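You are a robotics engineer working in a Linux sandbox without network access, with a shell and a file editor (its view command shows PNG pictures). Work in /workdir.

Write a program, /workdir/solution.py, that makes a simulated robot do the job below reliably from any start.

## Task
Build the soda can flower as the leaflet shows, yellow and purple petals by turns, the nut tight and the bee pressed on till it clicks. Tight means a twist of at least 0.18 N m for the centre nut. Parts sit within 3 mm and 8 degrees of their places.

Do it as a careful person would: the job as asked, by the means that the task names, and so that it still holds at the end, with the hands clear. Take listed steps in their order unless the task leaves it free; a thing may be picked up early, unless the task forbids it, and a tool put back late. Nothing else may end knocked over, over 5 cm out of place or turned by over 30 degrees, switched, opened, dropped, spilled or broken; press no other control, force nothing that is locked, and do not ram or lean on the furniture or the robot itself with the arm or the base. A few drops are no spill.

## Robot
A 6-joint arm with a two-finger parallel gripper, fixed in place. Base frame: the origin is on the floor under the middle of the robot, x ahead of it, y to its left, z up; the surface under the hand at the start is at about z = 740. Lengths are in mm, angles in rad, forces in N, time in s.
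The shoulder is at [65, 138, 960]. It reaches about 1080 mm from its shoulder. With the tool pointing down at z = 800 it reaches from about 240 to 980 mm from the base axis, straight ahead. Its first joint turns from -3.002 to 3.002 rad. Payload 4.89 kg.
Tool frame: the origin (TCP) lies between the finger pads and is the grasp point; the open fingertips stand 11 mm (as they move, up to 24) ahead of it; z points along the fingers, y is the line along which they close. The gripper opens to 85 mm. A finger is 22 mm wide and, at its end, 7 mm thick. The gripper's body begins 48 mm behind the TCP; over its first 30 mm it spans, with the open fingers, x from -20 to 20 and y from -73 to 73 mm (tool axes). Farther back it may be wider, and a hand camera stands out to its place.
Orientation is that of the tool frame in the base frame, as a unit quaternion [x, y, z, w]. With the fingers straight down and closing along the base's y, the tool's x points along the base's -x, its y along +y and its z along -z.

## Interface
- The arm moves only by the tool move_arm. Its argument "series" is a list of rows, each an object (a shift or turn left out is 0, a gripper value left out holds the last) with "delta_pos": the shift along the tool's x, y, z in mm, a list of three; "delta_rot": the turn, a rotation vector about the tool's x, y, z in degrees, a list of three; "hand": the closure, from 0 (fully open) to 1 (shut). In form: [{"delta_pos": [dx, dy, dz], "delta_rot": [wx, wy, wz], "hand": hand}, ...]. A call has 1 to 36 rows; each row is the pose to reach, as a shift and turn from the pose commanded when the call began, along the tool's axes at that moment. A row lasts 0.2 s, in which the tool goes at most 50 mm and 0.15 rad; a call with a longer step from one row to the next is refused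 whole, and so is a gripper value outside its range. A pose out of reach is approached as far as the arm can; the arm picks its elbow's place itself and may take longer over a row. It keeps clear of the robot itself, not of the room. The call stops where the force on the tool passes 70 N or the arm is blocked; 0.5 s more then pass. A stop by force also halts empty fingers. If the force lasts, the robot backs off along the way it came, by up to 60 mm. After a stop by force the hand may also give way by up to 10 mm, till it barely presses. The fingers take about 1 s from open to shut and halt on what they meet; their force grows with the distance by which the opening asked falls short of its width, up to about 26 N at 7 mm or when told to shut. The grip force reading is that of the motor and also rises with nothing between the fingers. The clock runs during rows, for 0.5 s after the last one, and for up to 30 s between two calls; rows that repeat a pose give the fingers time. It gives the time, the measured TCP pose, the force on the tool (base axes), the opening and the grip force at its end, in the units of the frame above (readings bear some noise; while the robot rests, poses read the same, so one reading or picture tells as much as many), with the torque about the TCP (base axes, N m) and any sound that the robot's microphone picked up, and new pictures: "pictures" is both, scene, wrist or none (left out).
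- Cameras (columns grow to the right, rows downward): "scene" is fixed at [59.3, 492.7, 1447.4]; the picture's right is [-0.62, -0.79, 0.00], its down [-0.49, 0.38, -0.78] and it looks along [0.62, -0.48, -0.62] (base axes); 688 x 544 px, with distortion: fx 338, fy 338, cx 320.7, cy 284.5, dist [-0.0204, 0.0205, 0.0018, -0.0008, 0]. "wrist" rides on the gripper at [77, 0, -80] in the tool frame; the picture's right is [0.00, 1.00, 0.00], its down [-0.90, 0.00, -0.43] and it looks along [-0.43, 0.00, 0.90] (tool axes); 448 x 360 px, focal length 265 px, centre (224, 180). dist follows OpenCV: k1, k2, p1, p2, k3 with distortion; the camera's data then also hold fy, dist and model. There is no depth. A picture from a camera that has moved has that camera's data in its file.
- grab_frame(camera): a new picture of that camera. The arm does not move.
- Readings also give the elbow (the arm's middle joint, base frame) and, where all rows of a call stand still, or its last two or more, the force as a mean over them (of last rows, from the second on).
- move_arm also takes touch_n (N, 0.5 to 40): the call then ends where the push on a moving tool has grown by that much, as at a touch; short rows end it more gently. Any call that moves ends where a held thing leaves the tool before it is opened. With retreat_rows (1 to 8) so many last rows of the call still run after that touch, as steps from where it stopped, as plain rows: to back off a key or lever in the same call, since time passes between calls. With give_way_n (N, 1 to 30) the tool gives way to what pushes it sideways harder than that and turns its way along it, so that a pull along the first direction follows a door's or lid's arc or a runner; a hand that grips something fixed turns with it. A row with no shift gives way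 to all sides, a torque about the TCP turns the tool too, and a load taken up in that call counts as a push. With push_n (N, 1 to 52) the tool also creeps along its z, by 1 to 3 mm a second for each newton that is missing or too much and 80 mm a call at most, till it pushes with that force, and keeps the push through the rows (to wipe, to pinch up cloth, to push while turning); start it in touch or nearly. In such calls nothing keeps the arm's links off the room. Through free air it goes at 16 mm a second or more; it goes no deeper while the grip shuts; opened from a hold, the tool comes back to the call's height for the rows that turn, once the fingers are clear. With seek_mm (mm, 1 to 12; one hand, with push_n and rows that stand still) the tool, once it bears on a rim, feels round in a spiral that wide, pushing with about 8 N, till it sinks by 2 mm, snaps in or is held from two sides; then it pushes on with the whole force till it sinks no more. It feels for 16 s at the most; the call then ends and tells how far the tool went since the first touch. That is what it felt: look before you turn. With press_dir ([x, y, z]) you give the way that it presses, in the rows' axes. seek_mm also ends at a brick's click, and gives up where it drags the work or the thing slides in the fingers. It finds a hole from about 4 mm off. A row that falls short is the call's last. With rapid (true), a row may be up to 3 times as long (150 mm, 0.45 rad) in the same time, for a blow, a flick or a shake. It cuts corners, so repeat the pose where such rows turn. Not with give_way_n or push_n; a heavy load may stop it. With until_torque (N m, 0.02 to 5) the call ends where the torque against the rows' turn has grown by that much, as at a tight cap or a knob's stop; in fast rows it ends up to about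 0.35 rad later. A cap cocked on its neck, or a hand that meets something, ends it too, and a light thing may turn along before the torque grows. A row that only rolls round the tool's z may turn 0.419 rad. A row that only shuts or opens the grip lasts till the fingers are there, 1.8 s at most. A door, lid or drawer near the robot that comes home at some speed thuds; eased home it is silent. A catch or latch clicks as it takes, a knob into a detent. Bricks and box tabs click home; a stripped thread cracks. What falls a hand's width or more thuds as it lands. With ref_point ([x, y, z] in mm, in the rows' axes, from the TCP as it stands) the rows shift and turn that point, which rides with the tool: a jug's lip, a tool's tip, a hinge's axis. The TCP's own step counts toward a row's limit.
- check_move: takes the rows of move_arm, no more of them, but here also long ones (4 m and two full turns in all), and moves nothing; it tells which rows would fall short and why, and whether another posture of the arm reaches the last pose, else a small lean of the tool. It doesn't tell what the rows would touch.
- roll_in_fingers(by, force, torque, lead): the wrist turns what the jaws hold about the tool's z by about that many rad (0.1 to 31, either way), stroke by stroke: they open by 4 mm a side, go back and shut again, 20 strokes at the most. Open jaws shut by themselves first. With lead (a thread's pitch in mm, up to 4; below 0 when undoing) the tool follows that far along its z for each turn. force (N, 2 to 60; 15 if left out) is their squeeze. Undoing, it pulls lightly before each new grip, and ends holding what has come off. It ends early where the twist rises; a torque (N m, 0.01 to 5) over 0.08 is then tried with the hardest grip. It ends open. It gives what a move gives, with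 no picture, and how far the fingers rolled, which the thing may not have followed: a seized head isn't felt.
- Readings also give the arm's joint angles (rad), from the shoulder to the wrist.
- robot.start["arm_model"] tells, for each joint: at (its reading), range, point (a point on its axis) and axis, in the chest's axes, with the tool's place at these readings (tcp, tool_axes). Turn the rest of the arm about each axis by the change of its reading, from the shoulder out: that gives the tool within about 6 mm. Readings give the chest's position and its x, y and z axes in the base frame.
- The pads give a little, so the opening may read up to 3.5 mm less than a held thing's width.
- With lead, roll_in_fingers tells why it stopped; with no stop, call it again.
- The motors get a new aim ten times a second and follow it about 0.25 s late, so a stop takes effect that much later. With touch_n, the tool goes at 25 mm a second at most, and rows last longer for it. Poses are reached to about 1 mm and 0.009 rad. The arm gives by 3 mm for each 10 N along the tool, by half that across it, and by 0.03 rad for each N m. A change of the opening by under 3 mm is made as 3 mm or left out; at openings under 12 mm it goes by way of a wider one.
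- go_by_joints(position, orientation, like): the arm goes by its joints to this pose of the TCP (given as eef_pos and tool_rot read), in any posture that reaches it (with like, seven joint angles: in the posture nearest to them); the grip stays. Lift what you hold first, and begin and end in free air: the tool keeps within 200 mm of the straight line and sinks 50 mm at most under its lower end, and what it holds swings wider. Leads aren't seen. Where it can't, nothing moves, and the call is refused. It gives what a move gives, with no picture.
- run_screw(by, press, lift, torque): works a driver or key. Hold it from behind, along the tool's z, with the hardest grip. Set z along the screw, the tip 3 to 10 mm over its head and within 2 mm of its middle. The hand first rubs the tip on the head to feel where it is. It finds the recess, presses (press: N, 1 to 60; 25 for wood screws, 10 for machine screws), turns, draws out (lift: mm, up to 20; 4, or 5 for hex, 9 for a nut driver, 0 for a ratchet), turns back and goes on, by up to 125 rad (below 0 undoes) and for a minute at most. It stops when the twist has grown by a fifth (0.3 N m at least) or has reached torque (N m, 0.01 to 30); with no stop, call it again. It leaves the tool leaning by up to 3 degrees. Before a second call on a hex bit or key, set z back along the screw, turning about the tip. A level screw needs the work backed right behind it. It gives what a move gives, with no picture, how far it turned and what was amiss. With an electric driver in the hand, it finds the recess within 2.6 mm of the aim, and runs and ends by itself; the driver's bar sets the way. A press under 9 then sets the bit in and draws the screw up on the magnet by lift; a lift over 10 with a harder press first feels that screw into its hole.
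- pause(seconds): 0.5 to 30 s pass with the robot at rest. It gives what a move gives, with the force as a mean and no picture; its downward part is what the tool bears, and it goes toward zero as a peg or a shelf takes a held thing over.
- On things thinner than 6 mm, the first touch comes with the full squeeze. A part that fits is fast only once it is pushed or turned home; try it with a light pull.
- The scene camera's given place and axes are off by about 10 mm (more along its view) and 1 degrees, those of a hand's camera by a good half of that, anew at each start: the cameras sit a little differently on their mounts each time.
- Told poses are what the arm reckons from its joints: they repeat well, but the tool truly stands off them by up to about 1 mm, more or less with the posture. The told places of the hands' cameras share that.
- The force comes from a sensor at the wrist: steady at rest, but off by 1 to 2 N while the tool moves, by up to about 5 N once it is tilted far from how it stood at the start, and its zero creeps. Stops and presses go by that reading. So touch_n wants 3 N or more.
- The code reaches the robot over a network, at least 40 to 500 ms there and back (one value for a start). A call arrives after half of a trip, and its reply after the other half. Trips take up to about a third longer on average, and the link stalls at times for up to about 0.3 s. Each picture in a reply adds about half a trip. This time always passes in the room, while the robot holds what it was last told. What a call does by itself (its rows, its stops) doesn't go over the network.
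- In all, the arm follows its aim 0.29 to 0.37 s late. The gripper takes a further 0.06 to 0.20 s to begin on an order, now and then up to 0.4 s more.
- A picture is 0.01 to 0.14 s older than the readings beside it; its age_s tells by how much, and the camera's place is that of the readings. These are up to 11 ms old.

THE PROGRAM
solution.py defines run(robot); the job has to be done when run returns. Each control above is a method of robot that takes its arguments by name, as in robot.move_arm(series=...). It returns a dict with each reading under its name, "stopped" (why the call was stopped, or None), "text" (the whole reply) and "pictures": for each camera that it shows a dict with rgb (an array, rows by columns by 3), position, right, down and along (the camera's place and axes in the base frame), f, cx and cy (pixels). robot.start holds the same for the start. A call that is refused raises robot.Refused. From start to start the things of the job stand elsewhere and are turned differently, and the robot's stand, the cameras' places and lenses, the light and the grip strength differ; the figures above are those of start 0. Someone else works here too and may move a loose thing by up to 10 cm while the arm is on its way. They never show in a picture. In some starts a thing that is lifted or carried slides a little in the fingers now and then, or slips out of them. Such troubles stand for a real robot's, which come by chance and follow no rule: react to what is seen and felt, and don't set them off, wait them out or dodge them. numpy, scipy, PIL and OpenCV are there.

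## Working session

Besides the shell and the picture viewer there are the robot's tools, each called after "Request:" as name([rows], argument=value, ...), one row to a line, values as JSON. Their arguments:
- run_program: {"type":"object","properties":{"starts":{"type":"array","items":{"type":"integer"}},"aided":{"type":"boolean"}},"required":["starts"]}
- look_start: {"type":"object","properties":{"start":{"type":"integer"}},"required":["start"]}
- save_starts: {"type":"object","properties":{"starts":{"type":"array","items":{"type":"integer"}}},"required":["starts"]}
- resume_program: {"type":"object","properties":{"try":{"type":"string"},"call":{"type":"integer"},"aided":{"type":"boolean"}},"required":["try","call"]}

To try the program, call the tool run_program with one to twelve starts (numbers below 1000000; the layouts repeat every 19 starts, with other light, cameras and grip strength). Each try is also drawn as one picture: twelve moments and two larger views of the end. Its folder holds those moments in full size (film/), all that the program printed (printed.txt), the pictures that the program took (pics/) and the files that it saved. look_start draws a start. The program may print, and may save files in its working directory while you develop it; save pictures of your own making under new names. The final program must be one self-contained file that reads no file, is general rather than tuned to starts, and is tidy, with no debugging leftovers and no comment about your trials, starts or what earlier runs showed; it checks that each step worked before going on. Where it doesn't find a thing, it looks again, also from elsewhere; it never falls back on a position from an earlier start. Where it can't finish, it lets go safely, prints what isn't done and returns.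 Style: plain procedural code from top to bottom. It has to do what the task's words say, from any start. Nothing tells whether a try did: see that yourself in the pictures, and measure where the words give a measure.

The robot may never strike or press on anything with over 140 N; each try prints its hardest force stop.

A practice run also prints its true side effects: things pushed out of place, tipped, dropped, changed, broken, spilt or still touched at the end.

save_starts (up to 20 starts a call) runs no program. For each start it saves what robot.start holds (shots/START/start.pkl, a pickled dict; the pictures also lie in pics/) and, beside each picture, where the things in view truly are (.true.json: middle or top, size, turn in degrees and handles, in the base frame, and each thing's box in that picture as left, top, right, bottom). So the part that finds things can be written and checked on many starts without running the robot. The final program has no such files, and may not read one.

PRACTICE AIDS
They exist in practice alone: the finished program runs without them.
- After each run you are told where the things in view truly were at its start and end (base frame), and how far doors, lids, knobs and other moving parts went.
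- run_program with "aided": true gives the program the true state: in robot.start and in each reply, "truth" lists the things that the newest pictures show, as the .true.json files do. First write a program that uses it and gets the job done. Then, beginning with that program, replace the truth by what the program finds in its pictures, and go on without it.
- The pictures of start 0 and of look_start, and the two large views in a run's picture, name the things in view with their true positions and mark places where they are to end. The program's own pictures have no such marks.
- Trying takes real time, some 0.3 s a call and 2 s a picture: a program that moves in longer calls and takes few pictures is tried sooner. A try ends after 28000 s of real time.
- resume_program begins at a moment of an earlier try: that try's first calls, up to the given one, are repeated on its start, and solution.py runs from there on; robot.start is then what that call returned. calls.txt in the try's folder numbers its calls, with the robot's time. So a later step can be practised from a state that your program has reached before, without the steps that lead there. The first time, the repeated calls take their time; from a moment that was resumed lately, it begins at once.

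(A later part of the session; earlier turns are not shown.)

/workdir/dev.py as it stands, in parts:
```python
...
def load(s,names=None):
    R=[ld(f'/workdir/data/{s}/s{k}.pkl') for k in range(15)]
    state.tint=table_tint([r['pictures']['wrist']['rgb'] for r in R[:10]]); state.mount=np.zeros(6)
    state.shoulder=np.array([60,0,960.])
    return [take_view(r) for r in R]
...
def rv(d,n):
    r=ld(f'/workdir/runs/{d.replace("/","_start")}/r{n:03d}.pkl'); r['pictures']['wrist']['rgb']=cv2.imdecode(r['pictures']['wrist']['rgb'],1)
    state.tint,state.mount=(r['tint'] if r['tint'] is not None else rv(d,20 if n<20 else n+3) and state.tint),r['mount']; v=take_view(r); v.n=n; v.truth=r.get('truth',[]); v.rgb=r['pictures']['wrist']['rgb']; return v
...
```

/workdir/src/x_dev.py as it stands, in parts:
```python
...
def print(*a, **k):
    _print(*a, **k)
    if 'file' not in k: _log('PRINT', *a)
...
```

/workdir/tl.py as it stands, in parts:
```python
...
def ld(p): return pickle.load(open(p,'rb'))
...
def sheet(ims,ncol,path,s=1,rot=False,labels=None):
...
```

Request:
run_program(starts=[9,11,14,18], aided=true)

```text
start 9: the program ran to its end; ended at 371 s after 121 calls; force stops 0; side effects: none; picture: runs/033_start9/film.png
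truly, at the start (base frame, mm): stem stand middle [591.0, -205.0, 837.0], turned -31.0 degrees; bamboo spacer middle [431.0, -93.0, 748.0], turned 140.0 degrees; collar with leaves middle [635.0, -538.0, 747.0], turned 92.0 degrees; bamboo spacer middle [683.0, -450.0, 748.0], turned 3.0 degrees; collar with leaves middle [867.0, -348.0, 747.0], turned -86.0 degrees; bamboo spacer middle [734.0, -286.0, 748.0], turned -168.0 degrees; five-pointed calyx middle [830.0, -490.0, 748.0], turned 101.0 degrees; slotted hub middle [594.0, -372.0, 753.0], turned -92.0 degrees; can bottom dome middle [545.0, -526.0, 748.0], turned 78.0 degrees; yellow petal middle [537.0, 210.0, 754.0], turned -94.0 degrees; yellow petal middle [367.0, 153.0, 743.0], turned 84.0 degrees; yellow petal middle [554.0, 105.0, 761.0], turned 0.0 degrees; yellow petal middle [417.0, 41.0, 743.0], turned -47.0 degrees; yellow petal middle [554.0, 21.0, 761.0], turned 0.0 degrees; purple petal middle [672.0, 202.0, 761.0], turned -3.0 degrees; purple petal middle [670.0, 160.0, 761.0], turned -3.0 degrees
truly, at the end (base frame, mm): stem stand middle [591.0, -205.0, 837.0], turned -31.0 degrees; bamboo spacer middle [431.0, -93.0, 748.0], turned 140.0 degrees; collar with leaves middle [635.0, -538.0, 747.0], turned 92.0 degrees; bamboo spacer middle [683.0, -450.0, 748.0], turned 3.0 degrees; collar with leaves middle [867.0, -348.0, 747.0], turned -86.0 degrees; bamboo spacer middle [734.0, -286.0, 748.0], turned -168.0 degrees; five-pointed calyx middle [830.0, -490.0, 748.0], turned 101.0 degrees; slotted hub middle [594.0, -372.0, 753.0], turned -92.0 degrees; can bottom dome middle [545.0, -526.0, 748.0], turned 78.0 degrees; yellow petal middle [380.0, -480.0, 743.0], turned 179.0 degrees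; yellow petal middle [367.0, 153.0, 743.0], turned 84.0 degrees; yellow petal middle [554.0, 105.0, 761.0], turned 0.0 degrees; yellow petal middle [417.0, 41.0, 743.0], turned -47.0 degrees; yellow petal middle [554.0, 21.0, 761.0], turned 0.0 degrees; purple petal middle [672.0, 202.0, 761.0], turned -3.0 degrees; purple petal middle [670.0, 160.0, 761.0], turned -3.0 degrees
Setback: the fingers missed the petal on its side
Setback: the petal on its side slipped out of the fingers
Not done from the spacer on: test over
calls 121 time 370.7

start 11: the program ran to its end; ended at 127 s after 45 calls; force stops 0; side effects: flower purple0 is still touched; picture: runs/033_start11/film.png
truly, at the start (base frame, mm): stem stand middle [476.0, -98.0, 837.0], turned -86.0 degrees; bamboo spacer middle [523.0, -305.0, 748.0], turned 121.0 degrees; collar with leaves middle [751.0, -436.0, 747.0], turned 118.0 degrees; bamboo spacer middle [504.0, -420.0, 748.0], turned 87.0 degrees; collar with leaves middle [669.0, -110.0, 747.0], turned 94.0 degrees; bamboo spacer middle [603.0, -252.0, 748.0], turned -10.0 degrees; five-pointed calyx middle [708.0, -564.0, 748.0], turned -95.0 degrees; slotted hub middle [374.0, -452.0, 753.0], turned -83.0 degrees; can bottom dome middle [718.0, -254.0, 748.0], turned 142.0 degrees; yellow petal middle [529.0, 250.0, 743.0], turned -170.0 degrees; yellow petal middle [580.0, 141.0, 761.0], turned -15.0 degrees; yellow petal middle [569.0, 100.0, 761.0], turned -15.0 degrees; yellow petal middle [371.0, 145.0, 743.0], turned 51.0 degrees; yellow petal middle [546.0, 19.0, 761.0], turned -15.0 degrees; purple petal middle [690.0, 266.0, 754.0], turned 180.0 degrees; purple petal middle [706.0, 204.0, 761.0], turned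 6.0 degrees
truly, at the end (base frame, mm): stem stand middle [476.0, -98.0, 837.0], turned -86.0 degrees; bamboo spacer middle [523.0, -305.0, 748.0], turned 121.0 degrees; collar with leaves middle [751.0, -436.0, 747.0], turned 118.0 degrees; bamboo spacer middle [504.0, -420.0, 748.0], turned 87.0 degrees; collar with leaves middle [669.0, -110.0, 747.0], turned 94.0 degrees; bamboo spacer middle [603.0, -252.0, 748.0], turned -10.0 degrees; slotted hub middle [374.0, -452.0, 753.0], turned -83.0 degrees; can bottom dome middle [718.0, -254.0, 748.0], turned 142.0 degrees; yellow petal middle [529.0, 250.0, 743.0], turned -170.0 degrees; yellow petal middle [580.0, 141.0, 761.0], turned -15.0 degrees; yellow petal middle [569.0, 100.0, 761.0], turned -15.0 degrees; yellow petal middle [371.0, 145.0, 743.0], turned 51.0 degrees; yellow petal middle [546.0, 19.0, 761.0], turned -15.0 degrees; purple petal middle [575.0, -521.0, 819.0], turned -18.0 degrees; purple petal middle [706.0, 204.0, 761.0], turned 6.0 degrees; purple petal middle [711.0, 162.0, 761.0], turned 6.0 degrees
Setback: the arm stopped on its way
Setback: the arm stopped on its way
Setback: the arm stopped on its way
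Setback: the arm stopped on its way
Not done from the spacer on: the arm stopped on its way
The hand is not clear: the arm stopped on its way
calls 45 time 126.9

start 14: the program ran to its end; ended at 812 s after 210 calls; force stops 0; side effects: none; picture: runs/033_start14/film.png
truly, at the start (base frame, mm): stem stand middle [645.0, -33.0, 837.0], turned -100.0 degrees; bamboo spacer middle [531.0, -20.0, 748.0], turned 2.0 degrees; collar with leaves middle [739.0, -202.0, 747.0], turned -101.0 degrees; bamboo spacer middle [519.0, 76.0, 748.0], turned 90.0 degrees; collar with leaves middle [945.0, -281.0, 747.0], turned 129.0 degrees; bamboo spacer middle [667.0, -135.0, 748.0], turned 79.0 degrees; five-pointed calyx middle [714.0, -358.0, 748.0], turned 128.0 degrees; slotted hub middle [618.0, -219.0, 753.0], turned -177.0 degrees; can bottom dome middle [586.0, -387.0, 748.0], turned -149.0 degrees; yellow petal middle [588.0, 363.0, 754.0], turned -49.0 degrees; yellow petal middle [604.0, 297.0, 761.0], turned 0.0 degrees; yellow petal middle [423.0, 145.0, 743.0], turned 174.0 degrees; yellow petal middle [543.0, 185.0, 752.0], turned -28.0 degrees; yellow petal middle [634.0, 93.0, 743.0], turned -107.0 degrees; purple petal middle [729.0, 339.0, 761.0], turned 0.0 degrees; purple petal middle [729.0, 297.0, 761.0], turned 0.0 degrees
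truly, at the end (base frame, mm): stem stand middle [645.0, -33.0, 837.0], turned -100.0 degrees; bamboo spacer middle [531.0, -20.0, 748.0], turned 2.0 degrees; collar with leaves middle [739.0, -202.0, 747.0], turned -101.0 degrees; bamboo spacer middle [431.0, 273.0, 748.0], turned -139.0 degrees; collar with leaves middle [945.0, -281.0, 747.0], turned 129.0 degrees; five-pointed calyx middle [714.0, -358.0, 748.0], turned 128.0 degrees; slotted hub middle [618.0, -219.0, 753.0], turned -177.0 degrees; can bottom dome middle [586.0, -387.0, 748.0], turned -149.0 degrees; yellow petal middle [588.0, 363.0, 754.0], turned -49.0 degrees; yellow petal middle [604.0, 297.0, 761.0], turned 0.0 degrees; yellow petal middle [423.0, 145.0, 743.0], turned 174.0 degrees; yellow petal middle [543.0, 185.0, 752.0], turned -28.0 degrees; yellow petal middle [634.0, 93.0, 743.0], turned -107.0 degrees; purple petal middle [729.0, 339.0, 761.0], turned 0.0 degrees; purple petal middle [729.0, 297.0, 761.0], turned 0.0 degrees; purple petal middle [729.0, 255.0, 761.0], turned 0.0 degrees
Setback: the arm stopped on its way
Setback: the arm stopped on its way
Setback: the arm stopped on its way
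Setback: the arm stopped on its way
Not done from the spacer on: the arm stopped on its way
calls 210 time 811.6

start 18: the program ran to its end; ended at 184 s after 60 calls; force stops 0; side effects: none; picture: runs/033_start18/film.png
truly, at the start (base frame, mm): stem stand middle [717.0, -10.0, 837.0], turned -90.0 degrees; bamboo spacer middle [737.0, -353.0, 748.0], turned -72.0 degrees; collar with leaves middle [727.0, -466.0, 747.0], turned 33.0 degrees; bamboo spacer middle [634.0, 103.0, 748.0], turned -46.0 degrees; collar with leaves middle [844.0, -161.0, 747.0], turned 74.0 degrees; bamboo spacer middle [786.0, -289.0, 748.0], turned -62.0 degrees; five-pointed calyx middle [952.0, -188.0, 748.0], turned 100.0 degrees; slotted hub middle [619.0, -331.0, 753.0], turned -105.0 degrees; can bottom dome middle [456.0, -61.0, 748.0], turned -125.0 degrees; yellow petal middle [593.0, 348.0, 752.0], turned -27.0 degrees; yellow petal middle [657.0, 292.0, 761.0], turned 3.0 degrees; yellow petal middle [659.0, 250.0, 761.0], turned 3.0 degrees; yellow petal middle [661.0, 208.0, 761.0], turned 3.0 degrees; yellow petal middle [558.0, 219.0, 743.0], turned 63.0 degrees; purple petal middle [783.0, 372.0, 754.0], turned 137.0 degrees; purple petal middle [799.0, 313.0, 761.0], turned 5.0 degrees
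truly, at the end (base frame, mm): stem stand middle [717.0, -10.0, 837.0], turned -90.0 degrees; bamboo spacer middle [737.0, -353.0, 748.0], turned -72.0 degrees; collar with leaves middle [727.0, -466.0, 747.0], turned 33.0 degrees; bamboo spacer middle [634.0, 103.0, 748.0], turned -46.0 degrees; collar with leaves middle [844.0, -161.0, 747.0], turned 74.0 degrees; bamboo spacer middle [786.0, -289.0, 748.0], turned -62.0 degrees; five-pointed calyx middle [952.0, -188.0, 748.0], turned 100.0 degrees; slotted hub middle [619.0, -331.0, 753.0], turned -105.0 degrees; can bottom dome middle [456.0, -61.0, 748.0], turned -125.0 degrees; yellow petal middle [593.0, 348.0, 752.0], turned -27.0 degrees; yellow petal middle [657.0, 292.0, 761.0], turned 3.0 degrees; yellow petal middle [659.0, 250.0, 761.0], turned 3.0 degrees; yellow petal middle [661.0, 208.0, 761.0], turned 3.0 degrees; yellow petal middle [558.0, 219.0, 743.0], turned 63.0 degrees; purple petal middle [440.0, 282.0, 743.0], turned 56.0 degrees; purple petal middle [799.0, 313.0, 761.0], turned 5.0 degrees
Not done from the spacer on: test over
calls 60 time 183.6
```

```bash
cd /workdir; for s in 11 18; do echo == $s; sed -n '/find_tumbled/,$p' runs/033_start$s/log.txt | grep -v "fit[0-9]" | cut -c1-200 | head -42; done
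```

```text
== 11
 find_tumbled
    #21 64s move  (729.4 282.9 816.6) (-120 -18 0) F (0.5 0.3 0.0) g 85.2 PIC 
    #22 68s move  (705.5 277.5 816.8) (-40 -18 0) F (-0.3 -0.4 -0.1) g 85.2 PIC 
  measure petal on its side 0.69 (720.4 263.5 746.5)(179.0 -15.0 91.3)
 find_flower
    #23 71s move  (452.7 -57.5 991.6) (-60 -6 0) F (0.1 0.0 0.4) g 85.2 PIC 
    #24 75s move  (441.0 -127.2 992.0) (40 -6 -0) F (-0.4 -0.1 0.1) g 85.2 PIC 
  track True (475.5 -98.1 740.0) truth stem sta (476.0 -98.0 837.0) yaw -86.0 tilt 0
 pick petal on its side (720.4 263.5 746.5)(179.0 -15.0 91.3)
    #25 80s move  (709.9 282.3 816.6) (-60 -18 -0) F (-0.1 -0.2 0.8) g 85.2 PIC 
    #26 82s move  (720.7 292.9 826.1) (-91 -6 -0) F (0.3 0.0 -0.1) g 60.5 PIC 
  measure petal on its side 0.67 (720.7 263.5 746.5)(179.0 -14.9 91.6)
  measure petal on its side 0.68 (720.7 263.6 746.6)(179.1 -14.8 91.6)
  recheck 0.68 truth purple p (690.0 266.0 754.0) yaw 180.0 tilt 90
    #27 83s move  (720.6 294.2 826.2) (-90 -6 -0) F (-0.1 0.0 -0.5) g 18.5  
    #28 85s move  (720.1 289.0 787.9) (-90 -6 -0) F (0.0 -0.4 -0.1) g 18.5 PIC 
  measure petal on its side 0.72 (720.7 263.5 746.6)(179.1 -14.8 91.6)
  measure petal on its side 0.72 (720.7 263.5 746.7)(179.1 -14.8 91.6)
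  recheck 0.72 truth purple p (690.0 266.0 754.0) yaw 180.0 tilt 90
    #29 87s move T (720.4 286.2 766.5) (-91 -6 -0) F (0.3 -0.2 0.4) g 18.5  
    #30 88s move  (720.4 286.2 766.7) (-91 -6 -0) F (0.1 -0.1 0.4) g 12.7  
    #31 90s move  (720.5 286.3 782.3) (-91 -6 -0) F (-0.1 0.1 -0.3) g 12.7  
    #32 91s move  (720.7 286.5 812.1) (-91 -6 -0) F (0.3 -0.3 -0.1) g 12.7  
 put_down
  resting (541.2 -516.5 753.8)(-20.0 15.5 9.0)
    #33 99s move  (568.8 -451.0 882.4) (76 75 23) F (-0.2 -0.7 -0.8) g 12.7  
PRINT Setback: the arm stopped on its way
 recover
    #34 100s move  (587.2 -428.4 889.6) (76 75 23) F (-0.5 -0.7 -1.0) g 12.7  
    #35 103s move  (587.8 -428.4 1059.8) (58 0 0) F (-0.2 -0.2 0.1) g 12.7  
 put_down
  resting (541.2 -516.5 753.8)(-20.0 15.5 9.0)
    #36 106s move  (562.5 -494.0 850.6) (91 64 36) F (0.3 -0.4 -0.8) g 12.7  
PRINT Setback: the arm stopped on its way
 recover
    #37 108s move  (579.5 -472.5 861.0) (91 64 36) F (-0.4 -0.4 -0.7) g 12.7  
    #38 111s move  (579.9 -471.7 1060.7) (68 -0 -0) F (-0.1 -0.5 -0.3) g 12.7  
 put_down
  resting (541.2 -516.5 753.8)(-20.0 15.5 9.0)
    #39 113s move  (561.0 -500.4 849.6) (93 64 39) F (-0.1 -0.3 -0.3) g 12.7  
PRINT Setback: the arm stopped on its way
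 recover
== 18
 find_tumbled
    #21 65s move  (860.5 330.6 914.8) (160 -6 0) F (-0.8 -0.4 0.5) g 85.0 PIC 
    #22 74s move  (767.0 368.9 1010.6) (-70 -14 -8) F (1.8 -0.1 0.4) g 85.0  
    #23 77s move  (812.5 403.6 855.0) (-100 -18 0) F (1.7 -0.2 -0.2) g 85.0 PIC 
  measure petal on its side 0.88 (803.1 349.6 746.8)(136.6 -14.2 92.1)
 find_flower
    #24 81s move  (693.0 29.0 991.5) (-60 -6 0) F (0.9 -0.1 -0.3) g 85.0 PIC 
    #25 85s move  (681.0 -38.9 991.6) (40 -6 -0) F (0.1 -0.3 0.8) g 85.0 PIC 
  track True (716.2 -9.8 740.0) truth stem sta (717.0 -10.0 837.0) yaw -90.0 tilt 0
 pick petal on its side (803.1 349.6 746.8)(136.6 -14.2 92.1)
    #26 91s move  (807.0 370.1 816.8) (-100 -18 -0) F (1.8 -0.4 -0.3) g 85.0 PIC 
    #27 94s move  (823.2 371.8 826.1) (-133 -7 -0) F (0.2 0.2 -1.0) g 60.5 PIC 
  measure petal on its side 0.74 (803.0 349.5 746.3)(136.1 -14.8 91.9)
  measure petal on its side 0.73 (803.0 349.6 746.3)(136.1 -14.7 92.1)
  recheck 0.74 truth purple p (783.0 372.0 754.0) yaw 137.0 tilt 90
    #28 95s move  (824.4 371.5 826.1) (-133 -7 -0) F (0.2 0.3 0.1) g 18.7  
    #29 97s move  (820.2 368.6 787.6) (-133 -7 -0) F (0.7 0.3 -0.4) g 18.7 PIC 
  measure petal on its side 0.74 (803.0 349.4 746.2)(135.9 -15.0 91.9)
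  measure petal on its side 0.74 (803.0 349.4 746.3)(135.9 -15.0 92.0)
  recheck 0.74 truth purple p (783.0 372.0 754.0) yaw 137.0 tilt 90
    #30 99s move T (818.3 366.0 765.7) (-133 -7 -0) F (-0.2 0.0 0.1) g 18.7  
    #31 101s move  (818.3 366.1 765.7) (-133 -7 -0) F (0.0 0.2 0.5) g 12.9  
    #32 103s move  (818.9 366.7 781.4) (-133 -7 -0) F (0.2 -0.1 -0.3) g 12.9  
    #33 105s move  (818.4 366.3 811.4) (-133 -7 -0) F (1.0 0.4 -0.5) g 12.9  
 put_down
  resting (421.7 258.7 753.8)(60.0 15.5 9.0)
    #34 113s move  (534.7 304.4 879.5) (54 21 -54) F (4.3 -1.0 1.0) g 12.9  
    #35 118s move  (413.8 277.3 815.9) (-165 70 62) F (3.2 -1.5 1.5) g 12.9  
    #36 120s move  (414.0 277.4 790.4) (-165 70 62) F (3.5 -1.9 1.7) g 12.9  
    #37 122s move T (413.9 277.4 781.2) (-165 70 62) F (4.3 -1.8 1.3) g 12.9  stopped in row 5: the force on the tool changed by as much as was asked; the commanded pose now lies on the ro
 let_go
    #38 123s move  (414.0 277.2 781.3) (-165 70 63) F (4.0 -1.9 1.5) g 18.7  
    #39 126s move  (387.6 306.6 787.6) (-165 70 63) F (3.5 -2.0 1.6) g 18.7 PIC 
 recover
    #40 128s move  (367.6 328.2 792.4) (-165 70 63) F (3.7 -1.9 1.8) g 18.7  
    #41 131s move  (367.2 328.2 1060.2) (150 0 -0) F (0.3 -0.1 0.1) g 18.7  
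    #42 136s move  (468.7 280.0 1035.8) (0 12 0) F (-0.1 0.3 -0.5) g 85.0 PIC 
    #43 139s move  (468.6 79.5 1035.6) (0 12 0) F (-0.1 0.8 -0.4) g 85.0 PIC 
    #44 141s move  (468.6 -120.1 1035.7) (0 12 0) F (0.2 0.2 0.0) g 85.0 PIC 
    #45 144s move  (468.5 -320.4 1036.1) (-0 12 -0) F (-0.6 0.9 -0.7) g 85.0 PIC 
    #46 146s move  (468.3 -520.2 1035.6) (-0 12 -0) F (-0.1 0.7 -0.6) g 85.0 PIC 
    #47 148s move  (628.8 -519.7 1035.6) (-0 12 -0) F (-0.3 0.2 -0.3) g 85.0 PIC 
```

```bash
cd /workdir && for s in 9 14; do echo == $s; sed -n '/find_tumbled/,$p' runs/033_start$s/log.txt | grep -v "fit[0-9]\|g 85.* PIC *$" | cut -c1-190 | head -62; done
```

```text
== 9
 find_tumbled
    #22 76s move  (555.1 250.7 818.7) (-118 -15 -8) F (-0.4 -0.7 0.7) g 85.3  
  measure petal on its side 0.58 (536.6 239.6 748.2)(-94.7 -13.5 -90.4)
 find_flower
  track True (591.0 -205.5 740.0) truth stem sta (591.0 -205.0 837.0) yaw -31.0 tilt 0
 pick petal on its side (536.6 239.6 748.2)(-94.7 -13.5 -90.4)
    #27 99s move  (562.2 239.1 826.8) (124 -2 6) F (0.4 -0.1 0.6) g 60.3  
    #28 102s move  (564.8 237.2 828.4) (175 -6 -0) F (0.2 -0.6 -0.6) g 60.3 PIC 
  measure petal on its side 0.54 (536.6 239.8 748.3)(-94.8 -13.6 -90.3)
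  measure petal on its side 0.53 (536.6 239.8 748.3)(-94.6 -14.1 -90.4)
  recheck 0.54 truth yellow p (537.0 210.0 754.0) yaw -94.0 tilt 90
    #29 104s move  (564.8 237.3 828.4) (175 -6 -0) F (-0.1 -0.9 -0.4) g 19.2  
    #30 105s move  (561.1 237.5 790.9) (175 -6 -0) F (-0.4 -0.7 -0.4) g 19.2 PIC 
  measure petal on its side 0.51 (536.4 239.9 748.2)(-95.1 -13.0 -90.3)
  measure petal on its side 0.51 (536.4 239.9 748.3)(-95.0 -13.1 -90.2)
  recheck 0.51 truth yellow p (537.0 210.0 754.0) yaw -94.0 tilt 90
    #31 108s move T (559.1 238.0 769.2) (175 -5 -1) F (-1.0 0.0 0.4) g 19.2  
    #32 109s move  (559.9 238.4 774.4) (175 -5 -1) F (-0.7 -0.1 12.7) g 0.0  
    #33 112s move  (560.0 238.3 775.3) (175 -5 -1) F (0.0 -0.2 -0.4) g 18.7  
PRINT Setback: the fingers missed the petal on its side
 recover
    #34 114s move  (561.9 237.5 798.3) (175 -5 -1) F (-0.1 -0.5 0.2) g 18.7  
    #35 116s move  (561.2 238.1 1060.3) (175 0 0) F (0.2 -0.2 -0.6) g 18.7  
  stock hub(595 -373 740)1.00 spa(735 -286 740)1.00 spa(684 -450 740)1.00 spa(432 -93 740)1.00 lea(636 -538 740)0.96 lea(868 -348 740)0.96 cal(831 -493 740)0.98 dom(546 -526 740)0.94 nut(536
 find_tumbled
    #52 172s move  (554.7 249.2 819.7) (-117 -15 -8) F (-0.7 -0.7 0.6) g 85.3  
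  measure petal on its side 0.58 (536.0 238.9 748.1)(-91.9 -14.7 -90.4)
 find_flower
  track True (591.1 -205.3 740.0) truth stem sta (591.0 -205.0 837.0) yaw -31.0 tilt 0
 pick petal on its side (536.0 238.9 748.1)(-91.9 -14.7 -90.4)
    #57 196s move  (561.9 239.9 826.1) (126 -3 7) F (-0.5 -0.3 -0.1) g 60.3  
    #58 199s move  (564.3 237.6 827.4) (178 -5 -0) F (0.0 -0.8 0.0) g 60.3 PIC 
  measure petal on its side 0.61 (536.2 239.0 748.3)(-92.1 -14.6 -90.6)
  measure petal on its side 0.62 (536.2 239.0 748.4)(-92.2 -14.4 -90.6)
  recheck 0.62 truth yellow p (537.0 209.0 754.0) yaw -92.0 tilt 90
    #59 201s move  (564.2 237.7 828.7) (178 -5 -0) F (-0.6 -0.5 -0.4) g 19.2  
    #60 202s move  (561.2 238.0 790.2) (178 -5 -0) F (-0.4 -0.7 0.2) g 19.2 PIC 
  measure petal on its side 0.62 (536.1 239.1 748.3)(-92.8 -13.5 -90.6)
  measure petal on its side 0.62 (536.1 239.1 748.3)(-92.8 -13.4 -90.5)
  recheck 0.62 truth yellow p (537.0 209.0 754.0) yaw -92.0 tilt 90
    #61 204s move T (559.3 237.1 768.4) (177 -6 -1) F (-0.3 -0.3 0.6) g 19.2  
    #62 206s move  (559.4 237.2 768.6) (177 -6 -1) F (-0.2 -0.5 0.7) g 12.5  
    #63 208s move  (559.1 236.9 783.9) (177 -6 -1) F (-0.8 -0.5 -0.9) g 12.5  
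    #64 209s move  (558.9 237.5 814.1) (177 -6 -1) F (-0.5 -0.5 -0.3) g 12.5  
 put_down
  resting (379.7 -466.7 753.8)(-60.0 15.5 -9.0)
    #65 218s move  (442.4 -212.4 881.0) (-31 -10 48) F (2.3 0.1 -1.1) g 12.5  
    #66 220s move  (416.2 -314.6 881.1) (-58 27 57) F (2.4 0.6 -0.7) g 0.0  stopped in row 8: the held thing left the tool; the commanded pose is now the measured one heard: thud
PRINT Setback: the petal on its side slipped out of the fingers
 recover
    #67 222s move  (399.6 -334.6 895.7) (-58 27 57) F (2.9 1.0 -1.0) g 0.0  
    #68 224s move  (399.4 -334.9 1060.0) (-73 -0 0) F (0.5 -0.2 -0.2) g 0.0  
  stock hub(595 -372 740)1.00 spa(735 -286 740)1.00 spa(684 -450 740)1.00 spa(432 -93 740)1.00 lea(636 -538 740)0.98 lea(868 -348 740)0.97 cal(831 -493 740)0.96 dom(546 -526 740)0.94 nut(536
 find_tumbled
  measure petal on its side 0.70 (465.2 -127.4 747.7)(110.0 -13.8 90.4)
 find_flower
  track True (591.1 -205.3 740.0) truth stem sta (591.0 -205.0 837.0) yaw -31.0 tilt 0
 pick petal on its side (465.2 -127.4 747.7)(110.0 -13.8 90.4)
    #89 295s move  (491.8 -117.4 827.5) (-160 -5 0) F (-0.8 -0.4 -0.1) g 60.1 PIC 
  measure petal on its side 0.74 (465.7 -127.2 747.6)(109.8 -14.3 90.5)
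  measure petal on its side 0.75 (465.6 -127.3 747.5)(109.8 -14.3 90.4)
  recheck 0.75 truth yellow p (458.0 -97.0 754.0) yaw 110.0 tilt 90
== 14
 find_tumbled
    #22 75s move  (585.3 388.1 817.9) (-102 -12 -12) F (-0.7 -1.5 -0.1) g 85.3  
  measure petal on its side 0.38 (564.4 387.3 747.0)(-61.2 -13.4 -91.4)
    #24 86s move  (578.8 -582.0 1010.6) (71 15 -7) F (-0.3 -0.4 0.4) g 85.3  
  measure petal on its side 0.19 (582.7 -719.0 745.9)(-94.5 -13.7 88.7)
  measure petal on its side 0.19 (547.8 -599.8 745.9)(32.8 -14.1 -90.0)
  measure petal on its side 0.10 (608.0 366.2 745.8)(174.1 -15.1 -88.9)
  measure overturned petal 0.39 (328.6 428.5 756.3)(-154.5 1.1 -179.3)
  measure overturned petal 0.38 (393.9 414.7 756.9)(-9.5 -0.8 179.3)
  measure overturned petal 0.18 (625.6 -628.5 757.1)(121.3 1.6 -179.2)
  stock lea(945 -287 740)0.90 cal(716 -366 740)0.94 dom(586 -392 740)0.81 yel(573 292 757)0.79 yel(514 196 749)0.67 yel(455 138 755)0.64 pur(697 292 759)0.95 pur(697 250 759)0.93 pur(697 334
 find_tumbled
  measure spacer on its side 0.62 (524.9 85.6 748.6)(-5.1 0.0 90.0)
    #58 233s move  (545.7 -23.2 1010.2) (-95 -3 -15) F (-0.7 -1.3 -0.3) g 85.3  
  measure spacer on its side 0.67 (530.7 -7.3 748.6)(6.5 0.0 90.0)
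    #60 246s move  (650.1 -139.6 1010.7) (45 -10 10) F (-0.2 0.1 0.1) g 85.3  
  measure spacer on its side 0.51 (670.7 -128.0 748.5)(7.8 0.0 90.0)
    #64 267s move  (581.6 394.2 816.6) (-97 -15 -8) F (-0.2 -1.3 0.1) g 85.3  
  measure petal on its side 0.40 (565.2 385.7 746.5)(-61.7 -14.7 -91.1)
  measure petal on its side 0.19 (579.4 -724.3 746.4)(105.4 -12.8 -89.7)
  measure petal on its side 0.22 (572.4 -580.0 746.6)(-98.2 -13.7 -88.9)
    #70 300s move  (589.7 384.1 1009.2) (100 -18 -0) F (0.3 0.0 0.0) g 85.3  
  measure petal on its side 0.10 (576.4 399.5 745.4)(-47.0 -14.3 88.4)
 find_flower
  track True (647.3 -37.4 740.0) truth stem sta (645.0 -33.0 837.0) yaw -100.0 tilt 0
 pick spacer on its side (524.9 85.6 748.6)(-5.1 0.0 90.0)
    #76 333s move  (528.3 117.1 1009.7) (-74 -25 -10) F (-0.9 -1.7 -0.4) g 30.3  
    #77 336s move  (528.6 121.6 820.3) (-95 -30 -0) F (-0.4 -1.6 0.2) g 30.3 PIC 
  measure spacer on its side 0.36 (525.2 86.2 748.6)(-6.0 0.0 90.0)
  measure spacer on its side 0.53 (517.8 89.6 748.6)(-8.4 0.0 90.0)
  recheck 0.53 truth bamboo s (519.0 76.0 748.0) yaw 90.0 tilt 0
    #78 344s move  (509.9 38.8 819.9) (82 -30 -0) F (0.4 0.9 0.3) g 30.3  
    #79 346s move  (513.1 56.8 787.2) (82 -30 0) F (0.4 0.4 0.1) g 30.3 PIC 
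  measure spacer on its side 0.35 (516.9 90.1 748.6)(-11.6 0.0 90.0)
  measure spacer on its side 0.37 (521.8 91.7 748.6)(-9.7 0.0 90.0)
  recheck 0.37 truth bamboo s (519.0 76.0 748.0) yaw 90.0 tilt 0
    #80 348s move T (517.9 70.1 768.6) (80 -30 0) F (0.5 0.9 0.4) g 30.3  
    #81 350s move  (517.9 70.1 768.6) (80 -30 0) F (0.5 1.3 0.2) g 16.7  
    #82 352s move  (517.9 69.9 784.2) (80 -30 0) F (0.8 1.1 -0.2) g 16.7  
    #83 353s move  (517.9 70.0 814.7) (80 -30 0) F (0.7 0.8 -0.2) g 16.7  
 put_down
  resting (432.0 274.0 741.0)(40.0 0.0 0.0)
    #84 358s move  (419.3 289.3 803.8) (130 60 0) F (-0.3 -0.3 0.1) g 16.7  
    #85 360s move  (419.2 289.4 777.6) (130 60 0) F (-0.1 -0.6 0.6) g 16.7  
    #86 362s move T (419.2 289.2 763.5) (130 60 0) F (0.0 -0.2 0.6) g 16.7  
 let_go
    #87 363s move  (419.2 289.2 763.4) (130 60 -0) F (-0.4 -0.2 0.2) g 29.6  
    #88 365s move  (397.5 315.9 783.1) (130 60 -0) F (-0.3 -0.3 0.2) g 29.6 PIC 
 recover
    #89 367s move  (380.5 335.8 797.9) (130 60 -0) F (-0.3 -0.2 0.2) g 29.6  
    #90 370s move  (380.3 335.6 1059.9) (130 0 -0) F (0.0 -0.3 -0.3) g 29.6  
  stock hub(618 -224 740)0.97 spa(531 -26 740)0.98 spa(667 -140 740)0.96 lea(739 -208 740)0.95 lea(945 -287 740)0.90 cal(716 -366 740)0.98 dom(585 -392 740)0.95 nut(704 102 740)0.95 bee(769 
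 find_tumbled
  measure spacer on its side 0.73 (434.7 282.8 748.6)(-6.8 0.0 90.0)
    #109 434s move  (585.7 387.7 816.8) (-102 -12 -12) F (-0.2 -1.0 -0.4) g 85.3  
  measure petal on its side 0.42 (564.0 386.5 746.1)(-62.4 -12.4 -92.2)
  measure petal on its side 0.04 (584.6 -736.3 746.4)(-84.6 -13.8 -90.2)
  measure petal on its side 0.22 (569.9 -575.9 745.8)(-86.5 -12.7 90.0)
PRINT Setback: the arm stopped on its way
 recover
    #118 474s move  (263.9 30.9 1025.6) (-175 17 -0) F (1.0 0.7 -0.2) g 85.3  
    #119 476s move  (263.6 30.3 1060.5) (-175 0 0) F (0.6 -0.1 -0.9) g 85.3  
```

```bash
cd /workdir; grep -H "calib" runs/033*/log.txt runs/02[35]*/log.txt | sed 's/runs.//; s/.log.txt://; s/np.float64//' | cut -c1-130; grep -B4 "calib" runs/033_start14/log.txt | cut -c1-120; grep -n "" runs/033_start11/calls.txt | sed -n 32,34p | cut -c1-400; grep -B3 "arm stopped" runs/033_start14/log.txt | head -8 | cut -c1-200
```

```text
033_start11  calib (5, (0.13542692172138288)) (6.11 1.17 0.72 0.05 -0.00 0.07)
033_start14  calib (5, (0.10397425969234114)) (-0.06 0.50 -13.25 -0.00 0.16 -0.30)
033_start18  calib (7, (0.12108470932463136)) (3.83 3.13 -3.88 -0.42 -0.10 0.03)
033_start9  calib (5, (0.1403137180470836)) (-0.91 -0.68 12.74 0.45 -0.06 0.38)
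023_start20  calib (8, (0.13508573654939574)) (2.35 -2.53 5.29 0.37 -0.66 0.50)
023_start21  calib (8, (0.1956241291710913)) (2.00 -1.17 2.80 -0.23 0.31 -0.36)
023_start22  calib (4, (0.10999049047910613)) (0.01 -0.58 22.99 0.12 -0.22 0.03)
023_start22PRINT Setback: the camera is not calibrated
023_start22  calib (8, (0.16685947740199047)) (2.05 6.30 24.60 0.04 -0.08 0.02)
023_start24  calib (8, (0.17170074055590168)) (2.71 -0.31 1.42 -0.59 0.08 0.79)
023_start26  calib (7, (0.16882393264963322)) (0.81 3.70 10.40 -0.03 0.16 -0.50)
023_start29  calib (8, (0.14003129179456753)) (2.78 4.28 10.83 0.02 0.04 -0.45)
023_start31  calib (6, (0.10158565980149312)) (-0.34 -1.43 -13.72 0.25 -0.15 0.62)
023_start32  calib (4, (0.1406672395895484)) (-0.01 0.50 -11.65 -0.48 0.17 0.27)
023_start32PRINT Setback: the camera is not calibrated
023_start32  calib (7, (0.18146350622033114)) (2.66 -1.10 -12.42 -0.43 0.28 0.29)
023_start34  calib (8, (0.15804208998924174)) (11.01 -0.38 6.22 0.25 -0.23 0.02)
023_start36  calib (8, (0.23337505578395187)) (-1.23 -3.80 9.29 -0.88 -0.80 0.04)
023_start44  calib (8, (0.14736098406874057)) (5.49 -2.50 1.40 0.00 0.53 -0.03)
023_start46  calib (7, (0.12764885697559103)) (0.97 0.47 6.42 -0.28 -0.08 0.02)
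025_start4  calib (8, (0.13101064445806596)) (3.22 0.96 -0.67 -0.20 -0.24 -0.23)
025_start44  calib (8, (0.1500602789013601)) (5.31 -2.58 1.49 0.02 0.55 -0.02)
025_start46  calib (7, (0.1338141674419828)) (0.89 0.46 6.48 -0.27 -0.07 -0.01)
025_start8  calib (7, (0.14331068369225375)) (-2.26 0.32 0.97 -0.19 -0.03 0.01)
  stock yel(575 291 747)1.00 yel(517 193 740)0.96 yel(456 136 740)0.94 yel(645 115 739)0.93 pur(769 144 742)0.83 pur(703
    #18 47s move  (618.8 -231.6 845.6) (-100 6 0) F (-0.1 -0.5 0.0) g 85.3 PIC 
    #19 51s move  (623.5 -229.1 845.1) (-20 6 0) F (-0.1 -0.2 -0.2) g 85.3 PIC 
    #20 55s move  (621.8 -223.5 845.8) (60 6 0) F (-0.4 -0.6 -0.2) g 85.3 PIC 
  calib (5, np.float64(0.10397425969234114)) (-0.06 0.50 -13.25 -0.00 0.16 -0.30)
32:32 91.2 s move_arm
33:33 98.8 s move_arm
34:34 100.1 s move_arm
    #115 468s move  (270.1 319.5 1009.5) (-120 18 -0) F (0.7 0.8 0.1) g 85.3 PIC 
    #116 471s move  (269.8 109.7 1006.4) (-160 18 0) F (0.4 0.7 0.0) g 85.3 PIC 
    #117 472s move  (269.4 30.9 1006.0) (-175 17 -0) F (0.3 0.7 0.3) g 85.3 PIC 
PRINT Setback: the arm stopped on its way
--
    #144 570s move  (268.8 320.2 1005.5) (-120 18 0) F (0.4 0.5 0.0) g 85.3 PIC 
    #145 573s move  (269.6 110.2 1006.3) (-160 18 -0) F (0.8 0.7 0.7) g 85.3 PIC 
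    #146 575s move  (269.6 29.6 1006.4) (-175 17 0) F (0.5 0.5 0.2) g 85.3 PIC 
```

```bash
cd /workdir && python3 - <<'E'
from dev import *
ims=[]
for d in ('033/14','033/9'):
    for n in (18,19,20,21):
        try: ims.append(cv2.imdecode(ld(f'runs/{d.replace("/","_start")}/r{n:03d}.pkl')['pictures']['wrist']['rgb'],1))
        except Exception as e: print(d,n,e)
sheet(ims,4,'v/a.png',0.8,False)
E
```

```text
(no output)
```

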